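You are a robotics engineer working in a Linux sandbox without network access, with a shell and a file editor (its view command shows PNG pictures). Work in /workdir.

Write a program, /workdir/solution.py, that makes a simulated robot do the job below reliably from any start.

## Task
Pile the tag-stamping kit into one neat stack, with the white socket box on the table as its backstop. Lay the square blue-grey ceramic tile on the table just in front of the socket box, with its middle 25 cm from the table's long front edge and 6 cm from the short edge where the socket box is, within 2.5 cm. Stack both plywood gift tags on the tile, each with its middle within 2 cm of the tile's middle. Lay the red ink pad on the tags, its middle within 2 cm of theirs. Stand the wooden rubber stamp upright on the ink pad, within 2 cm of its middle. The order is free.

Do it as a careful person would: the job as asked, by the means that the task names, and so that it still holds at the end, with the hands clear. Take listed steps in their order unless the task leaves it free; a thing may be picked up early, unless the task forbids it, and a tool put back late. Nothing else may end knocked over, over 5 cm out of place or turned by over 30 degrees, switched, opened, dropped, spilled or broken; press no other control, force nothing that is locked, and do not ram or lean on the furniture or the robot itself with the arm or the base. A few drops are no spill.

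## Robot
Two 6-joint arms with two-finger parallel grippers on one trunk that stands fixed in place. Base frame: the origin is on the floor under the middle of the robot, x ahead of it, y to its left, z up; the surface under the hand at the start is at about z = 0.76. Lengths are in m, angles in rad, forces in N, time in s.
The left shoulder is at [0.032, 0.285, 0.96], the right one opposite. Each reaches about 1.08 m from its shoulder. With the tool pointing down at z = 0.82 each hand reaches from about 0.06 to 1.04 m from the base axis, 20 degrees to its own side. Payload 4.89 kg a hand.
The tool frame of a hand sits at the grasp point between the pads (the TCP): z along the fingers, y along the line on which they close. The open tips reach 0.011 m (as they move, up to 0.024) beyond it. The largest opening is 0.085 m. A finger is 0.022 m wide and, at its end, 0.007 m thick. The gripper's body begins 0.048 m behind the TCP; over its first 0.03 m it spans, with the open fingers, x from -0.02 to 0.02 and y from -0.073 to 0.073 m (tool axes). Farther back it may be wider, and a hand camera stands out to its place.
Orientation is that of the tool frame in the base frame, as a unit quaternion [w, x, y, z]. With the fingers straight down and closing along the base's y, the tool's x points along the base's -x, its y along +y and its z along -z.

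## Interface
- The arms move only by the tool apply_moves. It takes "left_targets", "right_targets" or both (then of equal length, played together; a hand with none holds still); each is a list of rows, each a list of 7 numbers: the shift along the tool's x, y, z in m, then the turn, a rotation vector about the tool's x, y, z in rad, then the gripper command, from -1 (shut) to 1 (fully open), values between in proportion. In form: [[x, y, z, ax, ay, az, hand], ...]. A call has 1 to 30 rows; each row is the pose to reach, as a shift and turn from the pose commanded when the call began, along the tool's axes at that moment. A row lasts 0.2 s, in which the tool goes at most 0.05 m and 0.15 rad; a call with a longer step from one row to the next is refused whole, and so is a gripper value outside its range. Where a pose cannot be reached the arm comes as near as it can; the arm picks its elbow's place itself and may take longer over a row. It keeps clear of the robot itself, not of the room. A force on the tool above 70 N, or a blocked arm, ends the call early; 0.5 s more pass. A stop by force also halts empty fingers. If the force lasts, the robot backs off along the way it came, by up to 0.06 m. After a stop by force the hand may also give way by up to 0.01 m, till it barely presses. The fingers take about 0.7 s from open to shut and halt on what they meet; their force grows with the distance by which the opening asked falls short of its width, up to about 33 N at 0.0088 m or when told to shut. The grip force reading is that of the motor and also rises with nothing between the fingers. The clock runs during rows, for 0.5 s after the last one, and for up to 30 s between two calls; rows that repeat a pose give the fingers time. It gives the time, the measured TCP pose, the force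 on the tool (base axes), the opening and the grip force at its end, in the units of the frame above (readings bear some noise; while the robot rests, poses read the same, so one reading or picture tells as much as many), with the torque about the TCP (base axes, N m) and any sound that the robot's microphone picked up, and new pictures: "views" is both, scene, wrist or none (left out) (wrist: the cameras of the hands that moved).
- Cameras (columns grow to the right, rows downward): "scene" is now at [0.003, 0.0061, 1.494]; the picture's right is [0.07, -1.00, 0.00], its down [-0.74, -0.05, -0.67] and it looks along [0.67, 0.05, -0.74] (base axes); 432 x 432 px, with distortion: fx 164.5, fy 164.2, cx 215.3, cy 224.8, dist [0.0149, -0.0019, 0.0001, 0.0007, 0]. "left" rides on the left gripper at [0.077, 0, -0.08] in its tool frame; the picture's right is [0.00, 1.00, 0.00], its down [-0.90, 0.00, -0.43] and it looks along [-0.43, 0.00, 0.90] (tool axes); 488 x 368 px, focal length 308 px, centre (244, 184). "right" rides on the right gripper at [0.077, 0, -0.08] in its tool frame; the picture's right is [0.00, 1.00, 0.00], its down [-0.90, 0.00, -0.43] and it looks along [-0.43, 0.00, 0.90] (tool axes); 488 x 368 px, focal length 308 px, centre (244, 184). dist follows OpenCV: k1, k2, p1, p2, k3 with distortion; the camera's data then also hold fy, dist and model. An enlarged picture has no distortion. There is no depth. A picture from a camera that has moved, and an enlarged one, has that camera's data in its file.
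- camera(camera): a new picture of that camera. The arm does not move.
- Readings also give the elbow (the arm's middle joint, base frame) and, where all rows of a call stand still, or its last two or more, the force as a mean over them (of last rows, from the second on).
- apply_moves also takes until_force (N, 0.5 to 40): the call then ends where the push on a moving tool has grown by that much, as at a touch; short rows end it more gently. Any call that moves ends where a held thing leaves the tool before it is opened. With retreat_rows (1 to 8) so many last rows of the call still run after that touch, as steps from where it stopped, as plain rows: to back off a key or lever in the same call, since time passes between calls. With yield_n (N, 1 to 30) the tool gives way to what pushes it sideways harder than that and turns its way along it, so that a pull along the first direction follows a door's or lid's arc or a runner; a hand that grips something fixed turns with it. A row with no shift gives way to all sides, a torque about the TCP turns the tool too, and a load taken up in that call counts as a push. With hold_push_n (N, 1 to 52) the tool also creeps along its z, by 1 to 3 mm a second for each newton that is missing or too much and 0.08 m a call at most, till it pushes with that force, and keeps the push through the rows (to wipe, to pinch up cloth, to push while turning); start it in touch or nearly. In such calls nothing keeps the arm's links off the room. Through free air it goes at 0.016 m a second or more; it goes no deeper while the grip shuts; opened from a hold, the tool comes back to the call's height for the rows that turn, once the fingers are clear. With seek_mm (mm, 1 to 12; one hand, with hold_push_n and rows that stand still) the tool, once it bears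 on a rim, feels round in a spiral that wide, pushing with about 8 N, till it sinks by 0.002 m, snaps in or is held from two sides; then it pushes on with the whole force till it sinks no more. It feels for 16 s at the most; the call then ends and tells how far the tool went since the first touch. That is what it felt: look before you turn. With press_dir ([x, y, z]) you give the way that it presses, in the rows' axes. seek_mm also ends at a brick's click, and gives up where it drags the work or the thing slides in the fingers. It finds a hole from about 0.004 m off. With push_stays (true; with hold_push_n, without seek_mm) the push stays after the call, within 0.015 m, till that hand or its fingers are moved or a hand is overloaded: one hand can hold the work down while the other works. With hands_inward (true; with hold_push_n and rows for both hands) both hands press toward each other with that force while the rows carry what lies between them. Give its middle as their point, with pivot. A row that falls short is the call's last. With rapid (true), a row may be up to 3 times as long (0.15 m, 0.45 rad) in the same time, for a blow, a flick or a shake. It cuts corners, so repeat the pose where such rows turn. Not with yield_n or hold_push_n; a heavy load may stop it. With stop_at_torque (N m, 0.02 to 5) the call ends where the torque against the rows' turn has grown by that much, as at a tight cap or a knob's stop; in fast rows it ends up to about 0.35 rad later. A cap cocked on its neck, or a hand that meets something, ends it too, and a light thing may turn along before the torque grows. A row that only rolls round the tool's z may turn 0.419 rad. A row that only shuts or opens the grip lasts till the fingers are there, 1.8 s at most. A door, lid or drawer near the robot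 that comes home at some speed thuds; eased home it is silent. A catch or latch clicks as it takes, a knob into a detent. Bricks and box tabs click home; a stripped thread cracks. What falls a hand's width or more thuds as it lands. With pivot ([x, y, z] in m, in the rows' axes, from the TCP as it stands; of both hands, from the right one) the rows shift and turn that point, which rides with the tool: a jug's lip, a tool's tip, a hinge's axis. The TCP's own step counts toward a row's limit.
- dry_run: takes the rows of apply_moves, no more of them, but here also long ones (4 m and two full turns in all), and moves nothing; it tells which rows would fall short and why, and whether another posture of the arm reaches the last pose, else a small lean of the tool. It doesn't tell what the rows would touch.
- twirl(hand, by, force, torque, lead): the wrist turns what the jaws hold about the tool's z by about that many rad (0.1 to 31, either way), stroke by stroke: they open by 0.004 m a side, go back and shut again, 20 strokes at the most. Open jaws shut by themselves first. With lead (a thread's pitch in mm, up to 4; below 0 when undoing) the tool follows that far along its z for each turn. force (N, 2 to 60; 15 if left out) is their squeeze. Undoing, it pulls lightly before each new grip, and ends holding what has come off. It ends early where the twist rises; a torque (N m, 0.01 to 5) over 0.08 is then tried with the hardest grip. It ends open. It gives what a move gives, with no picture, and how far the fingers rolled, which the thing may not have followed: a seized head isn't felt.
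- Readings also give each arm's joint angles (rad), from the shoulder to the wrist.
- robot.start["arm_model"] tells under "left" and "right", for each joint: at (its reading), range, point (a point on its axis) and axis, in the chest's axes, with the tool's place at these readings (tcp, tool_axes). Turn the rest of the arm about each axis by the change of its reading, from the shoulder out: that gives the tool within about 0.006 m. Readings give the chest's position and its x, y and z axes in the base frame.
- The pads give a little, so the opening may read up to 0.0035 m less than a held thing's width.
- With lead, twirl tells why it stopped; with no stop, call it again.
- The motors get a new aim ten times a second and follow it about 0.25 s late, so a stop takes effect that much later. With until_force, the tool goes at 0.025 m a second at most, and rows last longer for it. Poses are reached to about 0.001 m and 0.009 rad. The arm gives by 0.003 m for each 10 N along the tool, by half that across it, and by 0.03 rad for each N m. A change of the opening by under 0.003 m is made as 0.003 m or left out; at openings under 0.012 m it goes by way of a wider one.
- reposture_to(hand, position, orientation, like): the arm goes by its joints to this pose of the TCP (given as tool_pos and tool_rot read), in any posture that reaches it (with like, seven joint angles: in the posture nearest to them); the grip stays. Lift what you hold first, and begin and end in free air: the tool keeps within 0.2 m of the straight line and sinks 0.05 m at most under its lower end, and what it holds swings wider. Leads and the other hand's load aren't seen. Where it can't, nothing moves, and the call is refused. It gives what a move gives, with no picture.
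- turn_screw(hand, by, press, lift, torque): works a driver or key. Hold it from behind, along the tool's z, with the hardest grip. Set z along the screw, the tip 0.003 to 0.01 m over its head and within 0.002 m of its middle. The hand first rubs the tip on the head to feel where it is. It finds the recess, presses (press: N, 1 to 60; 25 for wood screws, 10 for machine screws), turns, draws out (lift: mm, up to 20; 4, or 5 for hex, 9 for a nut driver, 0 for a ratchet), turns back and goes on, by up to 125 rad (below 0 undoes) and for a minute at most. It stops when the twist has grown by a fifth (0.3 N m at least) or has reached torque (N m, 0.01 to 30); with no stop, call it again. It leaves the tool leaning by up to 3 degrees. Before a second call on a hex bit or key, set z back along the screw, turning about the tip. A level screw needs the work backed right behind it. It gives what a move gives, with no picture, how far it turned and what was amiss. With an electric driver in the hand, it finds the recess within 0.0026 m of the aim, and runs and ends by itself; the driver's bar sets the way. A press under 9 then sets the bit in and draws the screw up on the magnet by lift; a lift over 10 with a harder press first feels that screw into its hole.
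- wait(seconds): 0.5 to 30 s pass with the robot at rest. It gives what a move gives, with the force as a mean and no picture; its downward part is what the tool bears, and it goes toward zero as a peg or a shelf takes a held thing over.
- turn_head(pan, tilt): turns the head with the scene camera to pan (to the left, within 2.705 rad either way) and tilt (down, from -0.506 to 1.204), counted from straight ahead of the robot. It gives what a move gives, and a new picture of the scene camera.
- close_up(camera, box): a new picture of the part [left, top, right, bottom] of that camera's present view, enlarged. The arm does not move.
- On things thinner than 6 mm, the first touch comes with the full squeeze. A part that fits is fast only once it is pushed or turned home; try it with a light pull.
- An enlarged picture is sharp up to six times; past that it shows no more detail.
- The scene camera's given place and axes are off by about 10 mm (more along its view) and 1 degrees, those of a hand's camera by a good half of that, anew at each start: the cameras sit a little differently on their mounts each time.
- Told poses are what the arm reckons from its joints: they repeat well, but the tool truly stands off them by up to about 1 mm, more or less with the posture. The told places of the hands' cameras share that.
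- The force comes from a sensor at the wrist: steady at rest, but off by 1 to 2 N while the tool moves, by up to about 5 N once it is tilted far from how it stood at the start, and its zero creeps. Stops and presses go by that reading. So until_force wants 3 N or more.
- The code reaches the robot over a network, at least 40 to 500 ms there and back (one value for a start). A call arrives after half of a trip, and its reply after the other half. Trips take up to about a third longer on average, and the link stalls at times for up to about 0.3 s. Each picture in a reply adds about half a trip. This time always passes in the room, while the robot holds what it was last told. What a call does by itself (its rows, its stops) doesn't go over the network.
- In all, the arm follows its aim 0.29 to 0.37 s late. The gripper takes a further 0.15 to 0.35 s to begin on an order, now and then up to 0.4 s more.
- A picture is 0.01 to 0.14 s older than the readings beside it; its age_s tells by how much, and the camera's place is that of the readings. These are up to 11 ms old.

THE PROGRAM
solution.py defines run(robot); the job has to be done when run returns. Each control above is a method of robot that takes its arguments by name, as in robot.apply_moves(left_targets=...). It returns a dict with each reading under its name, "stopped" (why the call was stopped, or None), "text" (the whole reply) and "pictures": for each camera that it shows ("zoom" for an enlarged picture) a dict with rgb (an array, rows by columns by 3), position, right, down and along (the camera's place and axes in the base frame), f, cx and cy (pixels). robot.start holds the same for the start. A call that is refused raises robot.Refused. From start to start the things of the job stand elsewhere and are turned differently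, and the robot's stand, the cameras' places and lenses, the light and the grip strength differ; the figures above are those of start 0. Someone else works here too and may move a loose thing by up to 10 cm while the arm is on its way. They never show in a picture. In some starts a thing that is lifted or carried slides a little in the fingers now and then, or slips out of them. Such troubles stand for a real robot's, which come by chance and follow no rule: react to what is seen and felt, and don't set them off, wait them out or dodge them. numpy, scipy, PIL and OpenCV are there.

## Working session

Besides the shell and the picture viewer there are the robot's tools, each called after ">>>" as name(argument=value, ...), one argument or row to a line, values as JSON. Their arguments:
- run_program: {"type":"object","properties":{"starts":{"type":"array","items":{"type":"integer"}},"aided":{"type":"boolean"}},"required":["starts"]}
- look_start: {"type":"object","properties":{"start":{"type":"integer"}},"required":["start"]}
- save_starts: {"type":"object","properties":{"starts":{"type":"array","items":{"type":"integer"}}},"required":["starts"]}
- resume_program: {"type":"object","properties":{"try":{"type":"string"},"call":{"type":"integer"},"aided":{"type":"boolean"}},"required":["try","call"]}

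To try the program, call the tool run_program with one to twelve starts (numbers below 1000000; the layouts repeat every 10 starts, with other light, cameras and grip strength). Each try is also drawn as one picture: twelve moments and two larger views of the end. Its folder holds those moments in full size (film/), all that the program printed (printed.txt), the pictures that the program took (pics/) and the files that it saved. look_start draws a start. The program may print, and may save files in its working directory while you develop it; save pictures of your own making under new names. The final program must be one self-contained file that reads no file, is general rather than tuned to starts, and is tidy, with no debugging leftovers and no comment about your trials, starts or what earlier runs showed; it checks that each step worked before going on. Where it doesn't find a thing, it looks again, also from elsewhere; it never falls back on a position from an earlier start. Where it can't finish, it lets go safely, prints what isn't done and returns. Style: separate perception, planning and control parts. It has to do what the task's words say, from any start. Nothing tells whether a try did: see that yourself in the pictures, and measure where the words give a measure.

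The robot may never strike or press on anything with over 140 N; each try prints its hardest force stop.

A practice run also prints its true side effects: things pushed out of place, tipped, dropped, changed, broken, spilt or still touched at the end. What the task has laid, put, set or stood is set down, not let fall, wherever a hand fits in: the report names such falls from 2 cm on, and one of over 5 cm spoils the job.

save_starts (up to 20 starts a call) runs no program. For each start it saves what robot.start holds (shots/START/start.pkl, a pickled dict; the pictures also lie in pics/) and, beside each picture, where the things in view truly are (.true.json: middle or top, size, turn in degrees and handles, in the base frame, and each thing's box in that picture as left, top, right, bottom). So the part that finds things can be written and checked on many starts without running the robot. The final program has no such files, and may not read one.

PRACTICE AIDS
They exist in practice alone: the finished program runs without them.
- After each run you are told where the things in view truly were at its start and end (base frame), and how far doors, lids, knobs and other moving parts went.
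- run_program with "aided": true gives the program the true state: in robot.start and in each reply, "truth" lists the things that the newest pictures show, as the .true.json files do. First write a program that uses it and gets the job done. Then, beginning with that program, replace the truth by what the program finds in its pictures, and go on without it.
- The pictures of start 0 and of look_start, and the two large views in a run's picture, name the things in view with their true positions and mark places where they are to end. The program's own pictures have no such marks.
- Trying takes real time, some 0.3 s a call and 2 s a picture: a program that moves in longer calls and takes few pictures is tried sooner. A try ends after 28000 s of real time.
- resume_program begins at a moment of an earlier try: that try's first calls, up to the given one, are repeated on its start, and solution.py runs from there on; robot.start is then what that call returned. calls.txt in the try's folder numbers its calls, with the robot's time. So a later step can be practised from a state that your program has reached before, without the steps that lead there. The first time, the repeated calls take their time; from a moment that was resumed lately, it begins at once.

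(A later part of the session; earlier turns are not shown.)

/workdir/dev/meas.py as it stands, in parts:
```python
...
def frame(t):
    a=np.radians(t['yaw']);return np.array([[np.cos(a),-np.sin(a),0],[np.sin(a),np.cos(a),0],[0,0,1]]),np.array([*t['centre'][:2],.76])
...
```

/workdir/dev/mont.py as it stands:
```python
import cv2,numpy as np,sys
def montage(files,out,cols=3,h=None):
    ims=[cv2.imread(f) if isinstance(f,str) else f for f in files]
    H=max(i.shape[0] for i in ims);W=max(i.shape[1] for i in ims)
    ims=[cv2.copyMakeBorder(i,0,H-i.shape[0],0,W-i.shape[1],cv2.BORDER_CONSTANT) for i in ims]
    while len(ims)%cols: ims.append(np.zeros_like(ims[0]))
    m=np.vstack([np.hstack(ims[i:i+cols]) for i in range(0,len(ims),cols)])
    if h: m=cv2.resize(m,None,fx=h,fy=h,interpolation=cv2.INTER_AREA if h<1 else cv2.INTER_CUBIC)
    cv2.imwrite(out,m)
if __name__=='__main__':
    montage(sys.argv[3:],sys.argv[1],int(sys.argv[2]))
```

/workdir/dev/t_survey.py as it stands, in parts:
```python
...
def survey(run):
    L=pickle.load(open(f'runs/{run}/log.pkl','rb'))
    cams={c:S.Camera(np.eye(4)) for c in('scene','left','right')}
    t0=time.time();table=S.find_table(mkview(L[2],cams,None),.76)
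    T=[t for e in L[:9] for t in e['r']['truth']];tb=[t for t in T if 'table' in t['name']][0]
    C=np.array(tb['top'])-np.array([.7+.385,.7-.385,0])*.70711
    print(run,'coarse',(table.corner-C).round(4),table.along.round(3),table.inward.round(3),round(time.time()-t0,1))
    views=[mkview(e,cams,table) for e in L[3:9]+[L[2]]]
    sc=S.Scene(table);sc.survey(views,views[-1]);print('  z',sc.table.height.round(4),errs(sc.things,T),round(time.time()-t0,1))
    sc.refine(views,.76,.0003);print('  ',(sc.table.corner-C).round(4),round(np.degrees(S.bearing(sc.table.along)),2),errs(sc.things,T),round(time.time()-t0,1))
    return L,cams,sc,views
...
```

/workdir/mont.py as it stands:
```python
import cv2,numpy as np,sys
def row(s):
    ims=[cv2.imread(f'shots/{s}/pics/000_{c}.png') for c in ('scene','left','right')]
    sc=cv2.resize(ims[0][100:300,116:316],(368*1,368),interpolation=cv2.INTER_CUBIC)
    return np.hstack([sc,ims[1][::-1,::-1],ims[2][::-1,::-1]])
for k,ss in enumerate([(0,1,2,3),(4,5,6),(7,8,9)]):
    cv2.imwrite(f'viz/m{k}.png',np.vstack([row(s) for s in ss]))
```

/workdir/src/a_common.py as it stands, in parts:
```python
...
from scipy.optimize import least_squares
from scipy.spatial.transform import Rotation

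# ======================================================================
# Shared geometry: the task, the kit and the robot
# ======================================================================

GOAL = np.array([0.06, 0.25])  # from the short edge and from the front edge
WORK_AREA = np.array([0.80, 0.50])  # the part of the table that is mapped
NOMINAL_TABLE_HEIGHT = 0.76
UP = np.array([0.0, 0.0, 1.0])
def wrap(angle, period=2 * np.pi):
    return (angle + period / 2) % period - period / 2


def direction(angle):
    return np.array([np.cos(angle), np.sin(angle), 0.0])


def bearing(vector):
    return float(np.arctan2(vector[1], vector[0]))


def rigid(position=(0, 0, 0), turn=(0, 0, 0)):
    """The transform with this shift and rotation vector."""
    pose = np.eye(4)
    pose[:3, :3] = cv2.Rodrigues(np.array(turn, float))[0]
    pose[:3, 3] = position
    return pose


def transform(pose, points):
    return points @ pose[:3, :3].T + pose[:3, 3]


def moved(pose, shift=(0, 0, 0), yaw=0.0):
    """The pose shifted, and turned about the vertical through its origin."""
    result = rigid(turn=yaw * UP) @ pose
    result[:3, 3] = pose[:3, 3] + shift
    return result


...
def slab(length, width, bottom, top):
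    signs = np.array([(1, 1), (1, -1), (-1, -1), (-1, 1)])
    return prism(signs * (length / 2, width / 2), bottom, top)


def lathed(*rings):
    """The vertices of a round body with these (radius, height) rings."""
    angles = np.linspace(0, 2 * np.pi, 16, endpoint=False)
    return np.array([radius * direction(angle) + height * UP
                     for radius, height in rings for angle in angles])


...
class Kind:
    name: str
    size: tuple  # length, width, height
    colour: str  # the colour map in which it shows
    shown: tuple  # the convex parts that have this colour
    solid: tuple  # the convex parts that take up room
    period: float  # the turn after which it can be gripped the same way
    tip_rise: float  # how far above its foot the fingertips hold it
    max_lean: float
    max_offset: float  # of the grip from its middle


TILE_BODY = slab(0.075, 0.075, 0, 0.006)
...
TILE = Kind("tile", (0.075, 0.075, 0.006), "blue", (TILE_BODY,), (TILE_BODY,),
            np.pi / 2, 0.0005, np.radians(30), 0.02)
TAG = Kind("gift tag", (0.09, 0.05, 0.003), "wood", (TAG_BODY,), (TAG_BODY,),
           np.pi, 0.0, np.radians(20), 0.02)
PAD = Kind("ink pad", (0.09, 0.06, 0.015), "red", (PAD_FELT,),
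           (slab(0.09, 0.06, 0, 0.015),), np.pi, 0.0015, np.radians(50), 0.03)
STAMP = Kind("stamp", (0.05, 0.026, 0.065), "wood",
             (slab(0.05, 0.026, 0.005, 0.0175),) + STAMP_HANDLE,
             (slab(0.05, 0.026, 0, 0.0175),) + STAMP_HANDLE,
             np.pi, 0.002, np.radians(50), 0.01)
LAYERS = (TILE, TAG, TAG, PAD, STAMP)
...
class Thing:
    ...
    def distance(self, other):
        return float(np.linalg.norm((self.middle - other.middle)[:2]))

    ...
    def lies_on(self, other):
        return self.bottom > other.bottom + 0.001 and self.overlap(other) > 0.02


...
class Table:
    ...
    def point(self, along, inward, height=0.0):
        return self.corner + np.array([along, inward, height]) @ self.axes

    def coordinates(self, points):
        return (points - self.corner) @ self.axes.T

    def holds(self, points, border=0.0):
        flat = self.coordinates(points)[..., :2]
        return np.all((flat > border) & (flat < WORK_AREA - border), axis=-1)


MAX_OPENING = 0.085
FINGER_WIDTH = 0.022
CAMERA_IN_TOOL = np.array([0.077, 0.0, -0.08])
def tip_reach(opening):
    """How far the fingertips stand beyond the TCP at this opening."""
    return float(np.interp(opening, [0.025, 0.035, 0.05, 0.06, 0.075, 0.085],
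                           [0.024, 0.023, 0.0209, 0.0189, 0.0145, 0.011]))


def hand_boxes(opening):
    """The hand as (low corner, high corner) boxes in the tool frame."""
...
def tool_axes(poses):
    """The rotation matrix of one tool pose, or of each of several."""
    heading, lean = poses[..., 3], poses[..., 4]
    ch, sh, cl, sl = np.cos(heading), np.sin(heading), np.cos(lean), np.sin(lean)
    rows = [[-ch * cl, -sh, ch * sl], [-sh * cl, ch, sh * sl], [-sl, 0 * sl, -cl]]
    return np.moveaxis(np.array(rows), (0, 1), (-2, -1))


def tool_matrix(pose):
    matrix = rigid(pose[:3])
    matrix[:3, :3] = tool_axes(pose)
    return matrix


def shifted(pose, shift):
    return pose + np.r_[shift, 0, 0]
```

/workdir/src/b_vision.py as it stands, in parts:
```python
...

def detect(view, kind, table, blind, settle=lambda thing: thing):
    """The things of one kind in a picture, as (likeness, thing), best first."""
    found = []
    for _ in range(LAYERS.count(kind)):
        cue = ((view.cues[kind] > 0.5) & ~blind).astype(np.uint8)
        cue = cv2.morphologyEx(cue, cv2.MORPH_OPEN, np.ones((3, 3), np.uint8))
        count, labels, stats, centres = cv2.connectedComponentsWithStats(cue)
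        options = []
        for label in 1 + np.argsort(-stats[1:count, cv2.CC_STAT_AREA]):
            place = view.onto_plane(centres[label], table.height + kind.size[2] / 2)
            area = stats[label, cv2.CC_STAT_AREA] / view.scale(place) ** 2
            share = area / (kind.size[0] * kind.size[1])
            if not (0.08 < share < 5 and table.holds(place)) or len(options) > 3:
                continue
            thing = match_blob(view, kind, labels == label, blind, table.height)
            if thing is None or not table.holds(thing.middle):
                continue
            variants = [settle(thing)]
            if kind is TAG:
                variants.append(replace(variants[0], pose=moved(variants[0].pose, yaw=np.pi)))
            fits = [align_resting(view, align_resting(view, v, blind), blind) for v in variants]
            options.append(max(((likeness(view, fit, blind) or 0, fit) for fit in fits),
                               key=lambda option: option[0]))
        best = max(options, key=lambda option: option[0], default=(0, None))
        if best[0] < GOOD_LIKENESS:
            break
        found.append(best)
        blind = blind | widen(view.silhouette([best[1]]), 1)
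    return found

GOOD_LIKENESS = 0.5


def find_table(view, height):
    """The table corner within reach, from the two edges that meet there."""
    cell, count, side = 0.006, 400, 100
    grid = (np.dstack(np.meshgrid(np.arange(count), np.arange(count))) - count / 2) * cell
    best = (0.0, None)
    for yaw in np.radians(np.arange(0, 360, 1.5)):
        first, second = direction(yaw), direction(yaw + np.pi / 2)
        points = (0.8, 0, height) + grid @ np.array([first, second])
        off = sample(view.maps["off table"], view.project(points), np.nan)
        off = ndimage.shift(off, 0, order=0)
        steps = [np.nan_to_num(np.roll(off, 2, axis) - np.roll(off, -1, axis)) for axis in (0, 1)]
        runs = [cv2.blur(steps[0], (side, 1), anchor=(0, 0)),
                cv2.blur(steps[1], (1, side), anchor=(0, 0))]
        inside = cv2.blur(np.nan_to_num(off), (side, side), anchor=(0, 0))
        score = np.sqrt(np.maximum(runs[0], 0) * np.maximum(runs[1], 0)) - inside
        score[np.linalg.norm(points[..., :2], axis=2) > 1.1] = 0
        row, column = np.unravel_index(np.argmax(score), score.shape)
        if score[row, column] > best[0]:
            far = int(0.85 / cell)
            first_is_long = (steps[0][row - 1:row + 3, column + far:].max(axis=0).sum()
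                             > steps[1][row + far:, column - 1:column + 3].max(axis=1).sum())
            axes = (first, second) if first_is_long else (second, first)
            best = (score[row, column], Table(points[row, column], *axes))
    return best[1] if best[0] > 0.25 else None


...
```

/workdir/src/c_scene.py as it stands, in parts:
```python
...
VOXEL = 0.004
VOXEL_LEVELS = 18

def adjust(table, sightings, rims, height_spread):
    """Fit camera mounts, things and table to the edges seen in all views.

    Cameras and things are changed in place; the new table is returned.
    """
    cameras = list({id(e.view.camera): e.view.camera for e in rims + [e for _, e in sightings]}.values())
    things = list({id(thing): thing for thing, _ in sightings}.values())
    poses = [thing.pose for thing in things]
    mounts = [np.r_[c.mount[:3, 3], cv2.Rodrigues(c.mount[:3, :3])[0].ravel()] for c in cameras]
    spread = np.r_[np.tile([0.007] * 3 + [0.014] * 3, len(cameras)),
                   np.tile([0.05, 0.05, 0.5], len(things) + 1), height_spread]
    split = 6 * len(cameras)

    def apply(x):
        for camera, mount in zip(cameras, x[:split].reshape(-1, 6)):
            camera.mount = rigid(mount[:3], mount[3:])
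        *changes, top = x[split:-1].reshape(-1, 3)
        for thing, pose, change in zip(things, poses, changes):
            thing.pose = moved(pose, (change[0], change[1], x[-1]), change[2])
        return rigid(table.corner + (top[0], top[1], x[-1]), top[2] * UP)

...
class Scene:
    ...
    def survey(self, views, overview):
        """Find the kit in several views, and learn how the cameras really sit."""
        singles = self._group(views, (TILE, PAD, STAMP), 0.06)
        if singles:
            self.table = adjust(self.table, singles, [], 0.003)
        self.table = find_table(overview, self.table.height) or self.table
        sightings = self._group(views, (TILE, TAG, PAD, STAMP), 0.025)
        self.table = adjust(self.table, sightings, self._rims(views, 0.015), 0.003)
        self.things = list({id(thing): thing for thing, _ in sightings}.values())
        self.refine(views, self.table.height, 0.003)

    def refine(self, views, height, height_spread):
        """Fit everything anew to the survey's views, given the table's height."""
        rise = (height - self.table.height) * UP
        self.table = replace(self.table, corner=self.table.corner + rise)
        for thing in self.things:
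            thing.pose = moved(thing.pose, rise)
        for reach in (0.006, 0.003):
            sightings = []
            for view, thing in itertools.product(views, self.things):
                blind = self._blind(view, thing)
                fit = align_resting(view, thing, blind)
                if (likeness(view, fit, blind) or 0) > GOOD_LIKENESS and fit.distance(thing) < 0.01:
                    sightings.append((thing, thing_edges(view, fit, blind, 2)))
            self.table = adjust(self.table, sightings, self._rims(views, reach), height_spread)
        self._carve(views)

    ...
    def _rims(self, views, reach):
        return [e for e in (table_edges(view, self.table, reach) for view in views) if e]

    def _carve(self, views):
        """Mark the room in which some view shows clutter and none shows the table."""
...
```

```bash
cd /workdir && cat > src/d_room.py <<'E'
# ======================================================================
# Planning: reach and room
# ======================================================================

MAX_STRETCH = 0.809  # from the shoulder to the forearm's end
MAX_ROLL = 2.95
TRAVEL_HEIGHT = 0.15  # of an empty hand's TCP above the table
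CELL = 0.001
MAP_BORDER = 0.1


def densify(waypoints, step=0.008, turn=0.08):
    """Tool poses in small steps through the waypoints, without the first."""
    legs = []
    for start, end in zip(waypoints, waypoints[1:]):
        change = end - start
        count = max(np.linalg.norm(change[:3]) / step, np.linalg.norm(change[3:]) / turn, 1)
        legs.append(np.linspace(start, end, int(np.ceil(count)) + 1)[1:])
    return np.vstack(legs)


def box_points(low, high, spacing):
    """Points all over the faces of a box."""
    lines = [np.linspace(a, b, int(np.ceil((b - a) / spacing)) + 1) for a, b in zip(low, high)]
    points = np.stack(np.meshgrid(*lines), axis=-1).reshape(-1, 3)
    return points[np.any((points == low) | (points == high), axis=1)]


@lru_cache(maxsize=None)
def hand_points(opening):
    return np.vstack([box_points(low, high, 0.006 if high[2] > 0 else 0.014)
                      for low, high in hand_boxes(opening)])


@lru_cache(maxsize=None)
def body_points(kind):
    foot = kind.solid[0]
    return np.vstack([box_points(foot.min(axis=0), foot.max(axis=0), 0.008), *kind.solid[1:]])


def sweep(poses, points):
    """Where points of the tool frame are at each of several tool poses."""
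    return poses[:, None, :3] + points @ tool_axes(poses).transpose(0, 2, 1)


WRIST_SHELL = lathed(*[(0.06 * np.sin(a), -0.06 * np.cos(a)) for a in (0.2, 0.6, 1.0, 1.5)])


@dataclass(frozen=True)
class Arm:
    """The reach of one arm. Its methods take one tool pose or an array of them."""
    side: str
    outward: int  # the sign of y on its side

    @property
    def shoulder(self):
        return np.array([0.06, 0.42 * self.outward, 0.96])

    @property
    def parking(self):
        return np.array([0.45, 0.5 * self.outward, 1.1, 0.0, 0.0])

    def posture(self, poses):
        """The wrist's joints from hand to forearm, the arm's azimuth and the hand's roll."""
        x, y, z = np.moveaxis(tool_axes(poses), -1, 0)
        outer = poses[..., :3] - 0.242 * z
        ahead, left, _ = np.moveaxis(outer - self.shoulder, -1, 0)
        azimuth = np.arctan2(left, ahead) + self.outward * np.arcsin(
            0.134 / np.maximum(np.hypot(ahead, left), 0.14))
        normal = np.stack([-np.sin(azimuth), np.cos(azimuth), 0 * azimuth], axis=-1)
        link = np.cross(z, normal)
        link /= np.linalg.norm(link, axis=-1, keepdims=True)
        middle = outer - 0.1 * link
        joints = np.stack([outer, middle, middle + 0.134 * self.outward * normal], axis=-2)
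        return joints, azimuth, np.arctan2(np.sum(link * y, axis=-1), -np.sum(link * x, axis=-1))

    def overreach(self, poses):
        joints, _, _ = self.posture(poses)
        return np.linalg.norm(joints[..., 2, :] - self.shoulder, axis=-1) - MAX_STRETCH

    def reaches(self, poses):
        """Whether it reaches each pose, and can also lift a little from there."""
        stretch = np.maximum(self.overreach(poses), self.overreach(shifted(poses, 0.015 * UP)))
        return (stretch <= 0) & (np.abs(self.posture(poses)[2]) < MAX_ROLL)

    def unwound(self, poses):
        """The poses with their headings in the turn that the wrist can make."""
        _, azimuth, roll = self.posture(poses)
        poses = poses.copy()
        poses[..., 3] = azimuth - roll + wrap(poses[..., 3] - azimuth + roll)
        return poses

    def drawn_in(self, poses):
        """The poses drawn toward the shoulder as far as the reach asks."""
        poses = poses.copy()
        for _ in range(3):
            ray = poses[..., :2] - self.shoulder[:2]
            excess = np.maximum(self.overreach(poses), 0)[..., None]
            poses[..., :2] -= 1.1 * excess * ray / np.linalg.norm(ray, axis=-1, keepdims=True)
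        return poses

    def viewpoint(self, aim, heading, lean, distance):
        """The tool pose from which its camera sees a point above the fingers."""
        pose = np.array([0, 0, 0, heading, lean])
        pose[:3] = aim - tool_axes(pose) @ (CAMERA_IN_TOOL + distance * np.array([-0.35, 0, 0.94]))
        return self.drawn_in(self.unwound(pose))


ARMS = (Arm("right", -1), Arm("left", 1))


def map_cells(coordinates):
    cells = ((coordinates[..., :2] + MAP_BORDER) / CELL).astype(np.int32)
    return np.clip(cells, 0, np.round((WORK_AREA + 2 * MAP_BORDER) / CELL).astype(np.int32) - 1)


def map_region(low, high):
    return tuple(slice(*ends) for ends in zip(map_cells(np.array(low)), map_cells(np.array(high))))


def clutter_heights(voxels):
    """A height map of the clutter, of the socket box and of the room beside the table.

    The white box does not stand out from the table; the task tells its place.
    """
    tops = (voxels * np.arange(1, VOXEL_LEVELS + 1)).max(axis=2) * VOXEL
    heights = np.kron(tops, np.ones((round(VOXEL / CELL),) * 2))
    heights = np.pad(heights, round(MAP_BORDER / CELL)).astype(np.float32)
    box = map_region((0, GOAL[1] + 0.045), (GOAL[0] + 0.04, np.inf))
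    heights[box] = np.maximum(heights[box], 0.04)
    heights[map_region((-MAP_BORDER, -MAP_BORDER), (-0.08, np.inf))] = 0.08
    return heights


class Room:
    """A height map of what stands in the way."""

    def __init__(self, table, things, clutter):
        self.table = table
        heights = np.zeros_like(clutter)
        parts = [(table.coordinates(transform(thing.pose, part)), thing.kind is STAMP)
                 for thing in things for part in thing.kind.solid]
        for corners, topples in sorted(parts, key=lambda part: part[0][:, 2].max()):
            hull = cv2.convexHull(np.ascontiguousarray(map_cells(corners)[:, ::-1]))
            top = corners[:, 2].max() + 0.004 * topples
            cv2.fillConvexPoly(heights, hull, top)
            if topples:
                cv2.polylines(heights, [hull], True, top, thickness=round(0.008 / CELL))
        self._maps = {0: np.maximum(heights, clutter)}

    def under(self, points, margin=0.0):
        """The height above the table of what stands within margin of each point."""
        cells = round(margin / CELL)
        if cells not in self._maps:
            self._maps[cells] = cv2.dilate(self._maps[0], np.ones((2 * cells + 1,) * 2, np.uint8))
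        along, inward = np.moveaxis(map_cells(self.table.coordinates(points)), -1, 0)
        return self._maps[cells][along, inward]

    def clears(self, points, margin, gap=-0.0005):
        """Whether the points are above the table, and by gap above all else."""
        heights = self.under(points, margin)
        floor = self.table.height + np.where(heights > 0, heights + gap, -0.001)
        return points[..., 2] >= floor

    def admits(self, arm, poses, points, margin, gap=-0.0005):
        """Whether the arm can take these points of its tool frame through the poses."""
        joints, _, roll = arm.posture(poses)
        forearm = [joints[:, 2:] + share * (arm.shoulder - joints[:, 2:]) for share in (0.1, 0.2)]
        shells = np.concatenate([joints, *forearm], axis=1)[:, :, None] + WRIST_SHELL
        return bool(np.all(np.abs(roll) < MAX_ROLL + 0.05)
                    and self.clears(sweep(poses, points), margin, gap).all()
                    and self.clears(shells, 0.008).all())


E
sed -i 's/    cells = ((coordinates\[..., :2\] + MAP_BORDER) \/ CELL).astype(np.int32)/    last = np.round((WORK_AREA + 2 * MAP_BORDER) \/ CELL) - 1/; s/    return np.clip(cells, 0, np.round((WORK_AREA + 2 \* MAP_BORDER) \/ CELL).astype(np.int32) - 1)/    return np.clip((coordinates[..., :2] + MAP_BORDER) \/ CELL, 0, last).astype(np.int32)/' src/d_room.py
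cat > src/e_plan.py <<'E'
# ======================================================================
# Planning: the next move
# ======================================================================

SITE_LEEWAY = 0.015  # how far from its nominal place the stack may be built
TIGHT, WIDE = 0.0025, 0.008  # side margins for going straight down, and for going across
LIFT = 0.012  # the least by which a carried thing is lifted
SKIM = 0.0025  # its height in the lane


@dataclass
class Approach:
    """Where a hand meets a thing."""
    arm: Arm
    thing: Thing
    pose: np.ndarray
    opening: float

    @property
    def hover(self):
        rise = self.thing.top + 0.065 - self.pose[2]
        return self.arm.drawn_in(shifted(self.pose, rise * UP))

    @property
    def descent(self):
        waypoints = [shifted(self.hover, 0.05 * UP), self.hover, shifted(self.pose, 0.015 * UP)]
        return self.arm.drawn_in(densify(waypoints + [self.pose]))


@dataclass
class Grasp(Approach):
    width: float
    rise: float  # of the fingertips above the table; None where they don't go down to it
    plain: bool  # it can serve to put the thing on the stack, or to stand it up

    @property
    def grip(self):
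        """The thing's pose in the tool frame."""
        return np.linalg.inv(tool_matrix(self.pose)) @ self.thing.pose

    @property
    def load(self):
        return transform(self.grip, body_points(self.thing.kind))

    def holding(self, pose):
        return replace(self.thing, pose=tool_matrix(pose) @ self.grip)

    def setting(self, feet, headings, lean):
        """The tool poses that bring the thing's origin to these points."""
        poses = np.stack(np.broadcast_arrays(*np.transpose(feet), headings, lean), axis=-1)
        poses[..., :3] -= tool_axes(poses) @ self.grip[:3, 3]
        return self.arm.unwound(poses)


@dataclass
class Carry:
    approach: Grasp
    route: list
    lane: np.ndarray  # the low, level shift that ends at the spot; None for none
    spot: np.ndarray


@dataclass
class Slide:
    approach: Approach
    shift: np.ndarray


def fingertip_poses(points, headings, leans, opening):
    """The tool poses that bring the fingertips' lowest edge to these points."""
    poses = np.c_[points, headings, leans]
    poses[:, :3] -= tip_reach(opening) * tool_axes(poses)[..., 2]
    poses[:, 2] += FINGER_WIDTH / 2 * np.abs(np.sin(leans))
    return poses


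def combinations(*choices):
    return np.array(list(itertools.product(*choices))).T


def either_way(step, limit):
    count = int(limit / step + 0.01)
    return step * np.arange(-count, count + 1)


def choose_site(scene):
    """The place near the goal at which the stack has least to do with any clutter."""
    cells = (np.argwhere(scene.clutter) + 0.5) * VOXEL
    tops = np.cumsum([kind.size[2] for kind in LAYERS]) + SKIM

    def cost(site):
        along, inward = np.abs(cells[:, :2] - site).T
        depths = [np.minimum(kind.size[1] / 2 - along, kind.size[0] / 2 - inward)
                  * (cells[:, 2] < top) for kind, top in zip(LAYERS[:-1], tops)]
        return np.maximum(depths, 0).sum() + np.linalg.norm(site - GOAL)

    offsets = combinations(either_way(0.001, SITE_LEEWAY), np.arange(-SITE_LEEWAY, 0.0005, 0.001)).T
    return min(GOAL + offsets[np.linalg.norm(offsets, axis=1) <= SITE_LEEWAY], key=cost)


class Planner:
    """Chooses moves that bring the scene nearer to the finished stack.

    Each layer goes in low, along a lane from the table's front, so that a
    cord that hangs over the site is nudged back rather than buried.
    """

    def __init__(self, scene):
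        self.scene = scene
        self.table = scene.table
        self.site = choose_site(scene)
        self.clutter = clutter_heights(scene.clutter)
        self.firm_clutter = self.clutter.copy()
        self.firm_clutter[map_region((0, 0.1), (self.site[0] + 0.065, GOAL[1] + 0.045))] = 0
        self.missed = []  # the approaches that came to nothing
        self.arm = ARMS[0]  # the one in use

    # ---- the stack

    def stack(self):
        """The things that lie as they should, from the bottom up."""
        layers = []
        for kind in LAYERS:
            fitting = [t for t in self.scene.things
                       if t.kind is kind and t not in layers and self._sits_well(t, layers)]
            if not fitting:
                break
            layers.append(fitting[0])
        return layers

    def _foot(self, layers):
        """Where the middle of the next layer's foot belongs."""
        if not layers:
            return self.table.point(*self.site)
        kind = TILE if LAYERS[len(layers)] is TAG else layers[-1].kind
        middle = np.mean([t.middle for t in layers if t.kind is kind], axis=0)
        return np.r_[middle[:2], layers[-1].top]

    def _sits_well(self, thing, layers):
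        foot = self._foot(layers)
        covered = any(other.lies_on(thing) for other in self.scene.things)
        if thing.kind is TILE:
            aim, tolerance = self.table.point(*GOAL), 0.023 if covered else 0.02
        else:
            aim, tolerance = foot, 0.017 if covered else 0.012
        turn = wrap(thing.yaw - bearing(self.table.inward), thing.kind.period)
        return (not thing.lost and thing.upright and abs(thing.bottom - foot[2]) < 0.001
                and np.linalg.norm((thing.middle - aim)[:2]) < tolerance
                and (covered or thing.kind is STAMP or abs(turn) < np.radians(20)))

    # ---- what to do next

    def next_move(self):
        """The move toward the next layer, or None if no move helps."""
        layers = self.stack()
        loose = [t for t in self.scene.things if t not in layers and not t.lost]
        loose.sort(key=lambda t: (-round(t.top, 3) * any(t.lies_on(o) for o in self.scene.things),
                                  np.linalg.norm(t.middle - self.table.point(*self.site))))
        for wanted in (t for t in loose if t.kind is LAYERS[len(layers)]):
            obstacles = [t for t in loose if t is not wanted
                         and (t.lies_on(wanted) or self._blocks_lane(t, layers))]
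            move = None if obstacles else self._to_stack(wanted, layers)
            subject = (obstacles + [wanted])[0]
            nearby = sorted((t for t in loose if t.distance(subject) < 0.15), key=subject.distance)
            free = (t for t in nearby if not any(other.lies_on(t) for other in loose))
            move = move or next(filter(None, map(self._aside, free)), None)
            if move:
                return move
        return None

    def _aside(self, thing):
        ways = (self._slide, self._relay) if self._misses(thing) >= 2 else (self._relay, self._slide)
        return next(filter(None, (way(thing) for way in ways)), None)

    def _misses(self, thing):
        return sum(miss.thing.distance(thing) < 0.008 for miss in self.missed)

    def _rooms(self, thing):
        """The room around a thing: with all clutter, and without what hangs over the site."""
        others = [t for t in self.scene.things if t is not thing]
        return Room(self.table, others, self.clutter), Room(self.table, others, self.firm_clutter)

    def _setback(self, thing):
        """How far toward the front a thing must go to be clear of the site's far half."""
        along, inward, _ = self.table.coordinates(thing.vertices).T
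        if along.min() > self.site[0] + 0.05:
            return 0.0
        return max(inward.max() - self.site[1] + 0.015, 0.0)

    def _lane(self, spot, setback):
        """The poses from the end of a route to a spot on the stack."""
        back = -self.table.inward
        return [shifted(spot, setback * back + LIFT * UP),
                shifted(spot, (setback - 0.02) * back), spot]

    def _blocks_lane(self, thing, layers):
        kind, foot = LAYERS[len(layers)], self._foot(layers)
        heading = bearing(self.table.inward)
        spot = fingertip_poses([foot], [heading], [0.0], kind.size[1])[0]
        grip = np.linalg.inv(tool_matrix(spot)) @ rigid(foot, heading * UP)
        points = np.vstack([hand_points(self._openings(kind.size[1])[0]),
                            transform(grip, body_points(kind))])
        swept = sweep(densify(self._lane(spot, kind.size[0] / 2 + 0.015)), points)
        room = Room(self.table, [thing], np.zeros_like(self.clutter))
        return not room.clears(swept, 0.005, gap=0.002).all()

    # ---- grasps

    @staticmethod
    def _openings(width):
        return [min(width + play, MAX_OPENING) for play in (0.018, 0.009)]

    def _grasp_choices(self, thing):
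        """Grip points, headings, leans, costs and plainness of the conceivable grasps."""
        kind = thing.kind
        if not thing.upright:
            turns, leans = np.radians([[0, 180, 0, 180, 0, 180], [-55, 35, -50, 40, 0, 0]])
            points = np.tile(transform(thing.pose, 0.0115 * UP), (len(turns), 1))
            return points, bearing(thing.pose[:, 2]) + turns, leans, 3.0 * (leans == 0), leans != 0
        turns, leans, offsets, skews = combinations(
            np.arange(0, 6.28, kind.period), either_way(np.radians(5), kind.max_lean),
            either_way(0.01, kind.max_offset), either_way(np.radians(10), kind.max_skew))
        axes = thing.yaw + turns
        points = thing.middle + offsets[:, None] * np.c_[np.cos(axes), np.sin(axes), 0 * axes]
        costs = 4 * np.abs(leans) / kind.max_lean + 120 * np.abs(offsets) + 10 * np.abs(skews)
        plain = (skews == 0) & (np.abs(leans) <= kind.max_lean / 2 + 0.01) & (np.abs(offsets) < 0.015)
        return points, axes + skews, leans, costs, plain

    def _grasps(self, thing, room, plain_only=False):
        """The grasps that are within reach and have room, best first."""
        points, headings, leans, costs, plain = self._grasp_choices(thing)
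        width, rise = (thing.kind.size[1], thing.kind.tip_rise) if thing.upright else (
            thing.kind.size[0], 0.004)
        raised = [thing.bottom] if thing.bottom > self.table.height + 0.001 else []
        options = []
        for arm, floor in itertools.product(ARMS, [self.table.height] + raised):
            points[:, 2] = floor + rise
            poses = arm.unwound(fingertip_poses(points, headings, leans, width))
            total = costs + 0.1 * np.abs(arm.posture(poses)[2]) + 0.3 * (arm is not self.arm)
            for miss in self.missed:
                total += 3 * (np.abs(poses - miss.pose) < [0.006] * 3 + [0.06] * 2).all(axis=1)
            for index in np.flatnonzero(arm.reaches(poses) & (plain | (not plain_only))):
                openings = self._openings(width) if plain[index] else self._openings(width + 0.007)
                options += [(total[index] + extra + (floor in raised),
                             Grasp(arm, thing, poses[index], opening, width,
                                   None if floor in raised else rise, plain[index]))
                            for extra, opening in enumerate(openings)]
        options.sort(key=lambda option: option[0])
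        return (grasp for _, grasp in options if self._has_room(grasp, room))

    @staticmethod
    def _has_room(grasp, room):
        return (room.admits(grasp.arm, grasp.pose[None], hand_points(grasp.width), TIGHT)
                and room.admits(grasp.arm, grasp.descent, hand_points(grasp.opening), TIGHT))

    def _handy(self, thing, room):
        """Whether a plain grasp could take the thing on from where it is."""
        grasps = itertools.islice(self._grasps(thing, room, plain_only=True), 6)
        return any(not thing.upright or grasp.arm.reaches(self._stack_pose(grasp, []))
                   for grasp in grasps)

    # ---- carrying

    def _stack_pose(self, grasp, layers):
        lean = grasp.pose[4]
        heading = bearing(self.table.inward) + np.pi * (lean < -0.01)
        return grasp.setting(self._foot(layers), heading, lean)

    def _to_stack(self, thing, layers):
        if not thing.upright or self._misses(thing) == 2:
            return None
        room, firm_room = self._rooms(thing)
        grasps = ((grasp, self._stack_pose(grasp, layers))
                  for grasp in self._grasps(thing, firm_room, plain_only=True))
        for grasp, spot in itertools.islice(((g, s) for g, s in grasps if g.arm.reaches(s)), 8):
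            lane = self._lane(spot, self._setback(grasp.holding(spot)))
            if firm_room.admits(grasp.arm, densify(lane), hand_points(grasp.opening), TIGHT):
                route = self._route(grasp, lane[0], room)
                if route:
                    return Carry(grasp, route, (spot - lane[1])[:3], spot)
        return None

    def _relay(self, thing):
        """A move that sets the thing down, upright if it can, where it is out of the way."""
        room, firm_room = self._rooms(thing)
        for grasp in itertools.islice(self._grasps(thing, firm_room), 6):
            for spot in itertools.islice(self._free_spots(grasp, room), 6):
                route = self._route(grasp, shifted(spot, LIFT * UP), room)
                if route:
                    return Carry(grasp, route, None, spot)
        return None

    def _free_spots(self, grasp, room):
        """Tool poses that set a grasped thing on a free and handy spot, best first."""
        thing, lean = grasp.thing, grasp.pose[4]
        height = thing.pose[2, 3] - thing.bottom
        if grasp.plain and not thing.upright:
            lean, height = lean - np.sign(lean) * np.pi / 2, 0.0
        along, inward, turns = combinations(np.arange(0.06, 0.5, 0.02), np.arange(0.05, 0.3, 0.02),
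                                            either_way(np.pi / 4, np.pi))
        feet = self.table.corner + np.c_[along, inward, 0 * along + height] @ self.table.axes
        poses = grasp.setting(feet, grasp.pose[3] + turns, lean)
        loads = sweep(poses, grasp.load)
        margin = 0.05 if thing.kind is STAMP else 0.022
        local = self.table.coordinates(loads)[..., :2] - self.site
        in_lane = (local[..., 0] < 0.05 + margin) & (local[..., 1] > -0.085 - margin)
        good = self.table.holds(loads, 0.02) & ~in_lane & (room.under(loads, margin) == 0)
        way = np.linalg.norm(feet - thing.middle, axis=1)
        upright = np.c_[feet + 0.02 * UP, 0 * feet[:, :2]]
        stretch = np.min([arm.overreach(upright) for arm in self._stackers()], axis=0)
        costs = (way + 0.5 * np.linalg.norm(feet - self.table.point(*self.site), axis=1)
                 + 0.04 * np.abs(poses[:, 3] - grasp.pose[3]) + 10 * np.maximum(stretch + 0.02, 0))
        chosen = np.flatnonzero(good.all(axis=1) & (way > 0.02) & grasp.arm.reaches(poses))
        for pose in poses[chosen[np.argsort(costs[chosen])]][:300]:
            setting = replace(grasp, thing=grasp.holding(pose), pose=pose)
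            if self._has_room(setting, room) and self._handy(setting.thing, room):
                yield pose

    def _stackers(self):
        """The arms that can work at the site with the fingers straight down."""
        pose = np.r_[self.table.point(*self.site, 0.06), 0, 0]
        return [arm for arm in ARMS if arm.reaches(pose)] or ARMS

    def _route(self, grasp, end, room):
        """Low waypoints from a grasp to a pose, around things rather than over them."""
        thing, arm = grasp.thing, grasp.arm
        opening, setback = [grasp.pose], self._setback(thing)
        if setback > 0.02:
            opening += [shifted(grasp.pose, SKIM * UP - share * setback * self.table.inward)
                        for share in (0, 1)]
        start = shifted(opening[-1], LIFT * UP)
        points = np.vstack([hand_points(grasp.width), grasp.load])
        grid = combinations(np.arange(0.05, 0.6, 0.05), np.arange(0.05, 0.35, 0.04), [0]).T
        vias = np.vstack([(start + end)[:3] / 2, start[:3], end[:3],
                          self.table.corner + grid @ self.table.axes])[:, :2]
        ways = np.linalg.norm(vias - start[:2], axis=1) + np.linalg.norm(vias - end[:2], axis=1)
        options = sorted((way + 4 * height + 2 * (height > 0.045) + 0.01 * (share != 0.5),
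                          index, height, share)
                         for index, way in enumerate(ways) for share in (0.5, 0, 1)
                         for height in (0.016, 0.028, 0.042, 0.09))
        best = (np.inf, None)
        for cost, index, height, share in options:
            if cost >= best[0]:
                break
            via = np.r_[vias[index], (start + share * (end - start))[2:]]
            route = [self._at_least(grasp, pose, height) for pose in (start, via, end)]
            poses = arm.drawn_in(densify([start, *route, end], 0.012, 0.12))
            loads = sweep(poses, grasp.load)
            far = np.minimum(*[np.linalg.norm(poses[:, :2] - pose[:2], axis=1)
                               for pose in (start, end)]) > 0.02
            high = poses[:, 2] > min(route[0][2], route[2][2]) - 0.001
            if not (room.clears(loads[far], WIDE, gap=0.006).all()
                    and self.table.holds(loads.mean(axis=1), 0.025).all()):
                continue
            cost += 0.1 * np.sum(np.mean(room.under(loads) > 0, axis=1))
            if (cost < best[0] and room.admits(arm, poses[far], points, WIDE, gap=0.006)
                    and room.admits(arm, poses[high], points, TIGHT, gap=0.004)):
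                best = (cost, opening[1:] + route)
        return best[1]

    def _at_least(self, grasp, pose, height):
        """The pose raised, if need be, to hold the thing this high above the table."""
        return shifted(pose, max(self.table.height + height - grasp.holding(pose).bottom, 0) * UP)

    # ---- sliding

    def _slide(self, thing):
        """A move that draws a flat thing, under the fingertips, to where it can be gripped."""
        if thing.kind is STAMP:
            return None
        room, firm_room = self._rooms(thing)
        body = transform(thing.pose, body_points(thing.kind))
        options = []
        for length, angle in combinations((0.025, 0.04, 0.06, 0.09), np.arange(16) * np.pi / 8).T:
            shift = length * direction(thing.yaw + angle)
            trail = body + np.linspace(0.1, 1, 10)[:, None, None] * shift
            arrived = replace(thing, pose=moved(thing.pose, shift))
            if (self.table.holds(trail[-1], 0.015).all() and firm_room.clears(trail, 0.001).all()
                    and room.clears(trail[-1], WIDE).all()
                    and any(self._grasps(arrived, room))):
                crowding = np.mean(~room.clears(trail, 0.02))
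                options.append((length + 0.3 * crowding, shift))
        for _, shift in sorted(options, key=lambda option: option[0])[:8]:
            for press in self._presses(thing):
                drag = densify([press.pose, shifted(press.pose, shift)])
                if press.arm.reaches(drag).all() and firm_room.admits(
                        press.arm, np.vstack([press.descent, drag]), hand_points(press.opening), TIGHT):
                    return Slide(press, shift)
        return None

    def _presses(self, thing):
        """The ways in which both fingertips can be set on top of a thing, best first."""
        length, width, height = thing.kind.size
        x, y, turns, leans = combinations(
            either_way(0.01, length / 2), either_way(0.01, width / 2),
            np.arange(12) * np.pi / 6, np.radians([0, 20, -20, 35, -35, -50]))
        points = transform(thing.pose, np.c_[x, y, 0 * x + height])
        options = []
        for arm, opening in itertools.product(ARMS, (0.04, 0.014)):
            poses = arm.unwound(fingertip_poses(points, thing.yaw + turns, leans, opening))
            spread = (opening / 2 + 0.004) * np.abs([np.sin(turns), np.cos(turns)])
            fits = (np.abs(x) + spread[0] < length / 2 - 0.008) & (
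                np.abs(y) + spread[1] < width / 2 - 0.008)
            costs = (100 * np.hypot(x, y) + 3 * np.abs(leans) - 50 * opening
                     + 0.1 * np.abs(arm.posture(poses)[2]) + 0.3 * (arm is not self.arm))
            options += [(costs[index], Approach(arm, thing, poses[index], opening))
                        for index in np.flatnonzero(fits & arm.reaches(poses))]
        return [press for _, press in sorted(options, key=lambda option: option[0])[:60]]


E
python3 - <<'E'
import re
p='/workdir/src/a_common.py';s=open(p).read()
s=s.replace("""    max_offset: float  # of the grip from its middle
""","""    max_offset: float  # of the grip from its middle
    max_skew: float = 0.0  # of the grip from square
""")
s=s.replace("(slab(0.09, 0.06, 0, 0.015),), np.pi, 0.0015, np.radians(50), 0.03)","(slab(0.09, 0.06, 0, 0.015),), np.pi, 0.0015, np.radians(50), 0.03, np.radians(20))")
s=s.replace("from scipy.spatial.transform import Rotation\n","from scipy.spatial.transform import Rotation\n")
open(p,'w').write(s)
p='/workdir/src/b_vision.py';s=open(p).read()
s=s.replace("        off = ndimage.shift(off, 0, order=0)\n","")
s=s.replace("def detect(view, kind, table, blind, settle=lambda thing: thing):","def detect(view, kind, table, blind):")
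s=s.replace("""            variants = [settle(thing)]
            if kind is TAG:
                variants.append(replace(variants[0], pose=moved(variants[0].pose, yaw=np.pi)))
""","""            variants = [replace(thing, pose=moved(thing.pose, yaw=turn))
                        for turn in ((0, np.pi) if kind is TAG else (0,))]
""")
s=s.replace("GOOD_LIKENESS = 0.5\n\n\n","")
s=s.replace("# ======================================================================\n\ndef ramp","# ======================================================================\n\nGOOD_LIKENESS = 0.5\n\n\ndef ramp")
s=s.rstrip()+"\n\n\n"
open(p,'w').write(s)
p='/workdir/src/c_scene.py';s=open(p).read()
s=s.replace("def adjust(table, sightings, rims, height_spread):","def adjust(table, sightings, rims, height_known=False):")
s=s.replace("np.tile([0.05, 0.05, 0.5], len(things) + 1), height_spread]","np.tile([0.05, 0.05, 0.5], len(things) + 1), 0.003]")
s=s.replace("""        *changes, top = x[split:-1].reshape(-1, 3)
""","""        *changes, top = x[split:-1].reshape(-1, 3)
        rise = 0.0 if height_known else x[-1]
""")
s=s.replace("(change[0], change[1], x[-1])","(change[0], change[1], rise)").replace("(top[0], top[1], x[-1])","(top[0], top[1], rise)")
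s=s.replace("singles, [], 0.003)","singles, [])").replace("self._rims(views, 0.015), 0.003)","self._rims(views, 0.015))")
s=s.replace("self.refine(views, self.table.height, 0.003)","self._carve(views)")
s=s.replace("def refine(self, views, height, height_spread):","def refine(self, views, height):")
s=s.replace("self._rims(views, reach), height_spread)","self._rims(views, reach), height_known=True)")
open(p,'w').write(s)
p='/workdir/dev/t_survey.py';s=open(p).read()
s=s.replace("sc.refine(views,.76,.0003)","sc.refine(views,.76)")
open(p,'w').write(s)
E
python3 dev/t_survey.py 004_start0 004_start3 004_start5 004_start7
```

```text
004_start0 coarse [ 0.0053 -0.0027  0.    ] [0.707 0.707 0.   ] [ 0.707 -0.707  0.   ] 4.8
  z 0.7652 tile [-0.8 -0.1  5.2] 0.1 | gift tag [-1.  -0.2  5.7] 0.1 | gift tag [-2.4 -1.   5.7] 0.1 | ink pad [1.4 0.2 5.7] -0.1 | stamp [-1.1 -1.1  5.7] 0.1 14.8
   [-0.0013  0.0006  0.    ] 45.01 tile [-0.4  0.4  0. ] -0.0 | gift tag [-0.5  0.1  0.5] 0.2 | gift tag [-1.9 -1.   0.5] 0.3 | ink pad [0.6 0.3 0.5] -0.2 | stamp [-0.7 -0.5  0.5] 0.1 17.0
004_start3 coarse [-0.0233  0.0143  0.    ] [0.707 0.707 0.   ] [ 0.707 -0.707  0.   ] 4.8
  z 0.7622 tile [0.1 0.6 2.2] -0.4 | gift tag [-0.8 -0.1  2.7] 0.1 | gift tag [-0.9 -0.3  2.7] 0.1 | ink pad [-0.8 -0.7  2.7] 0.1 | stamp [-1.  -0.1  2.7] -1.6 15.9
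   [-0.0016  0.0004  0.    ] 44.99 tile [0.2 0.7 0. ] -0.3 | gift tag [-0.5 -0.   0.5] 0.2 | gift tag [-0.7 -0.1  0.5] 0.1 | ink pad [-0.5 -0.4  0.5] 0.1 | stamp [-1.  -0.   0.5] -1.6 17.7
004_start5 coarse [0.0254 0.0026 0.    ] [0.707 0.707 0.   ] [ 0.707 -0.707  0.   ] 4.2
  z 0.7626 tile [-1.   0.5  2.6] 0.3 | gift tag [-1.  -0.5  3.1] 0.5 | gift tag [-1.8 -0.2  3.1] 0.5 | ink pad [-1.   1.6  3.1] 0.2 | stamp [-0.   0.5  3.1] -1.1 15.4
   [-0.0024 -0.0007  0.    ] 45.24 tile [-0.7  0.5  0. ] 0.2 | gift tag [-0.6 -0.3  0.5] 0.5 | gift tag [-1.3 -0.2  0.5] 0.5 | ink pad [-0.9  1.4  0.5] 0.3 | stamp [0.1 0.8 0.5] -1.2 17.2
004_start7 coarse [-0.0074  0.0038  0.    ] [0.707 0.707 0.   ] [ 0.707 -0.707  0.   ] 4.5
  z 0.7623 tile [ 2.3 -0.4  2.3] -0.2 | gift tag [ 1.3 -1.2  2.8] -0.1 | gift tag [0.7 0.  2.8] -0.1 | ink pad [ 1.8 -0.4  2.8] -0.0 | stamp [1.4 0.  2.8] -0.1 16.6
   [0.0008 0.0002 0.    ] 44.91 tile [ 2.4 -0.3  0. ] -0.2 | gift tag [ 1.5 -0.8  0.5] 0.1 | gift tag [ 0.9 -0.1  0.5] -0.1 | ink pad [ 1.8 -0.7  0.5] -0.0 | stamp [1.6 0.2 0.5] -0.1 18.3
```

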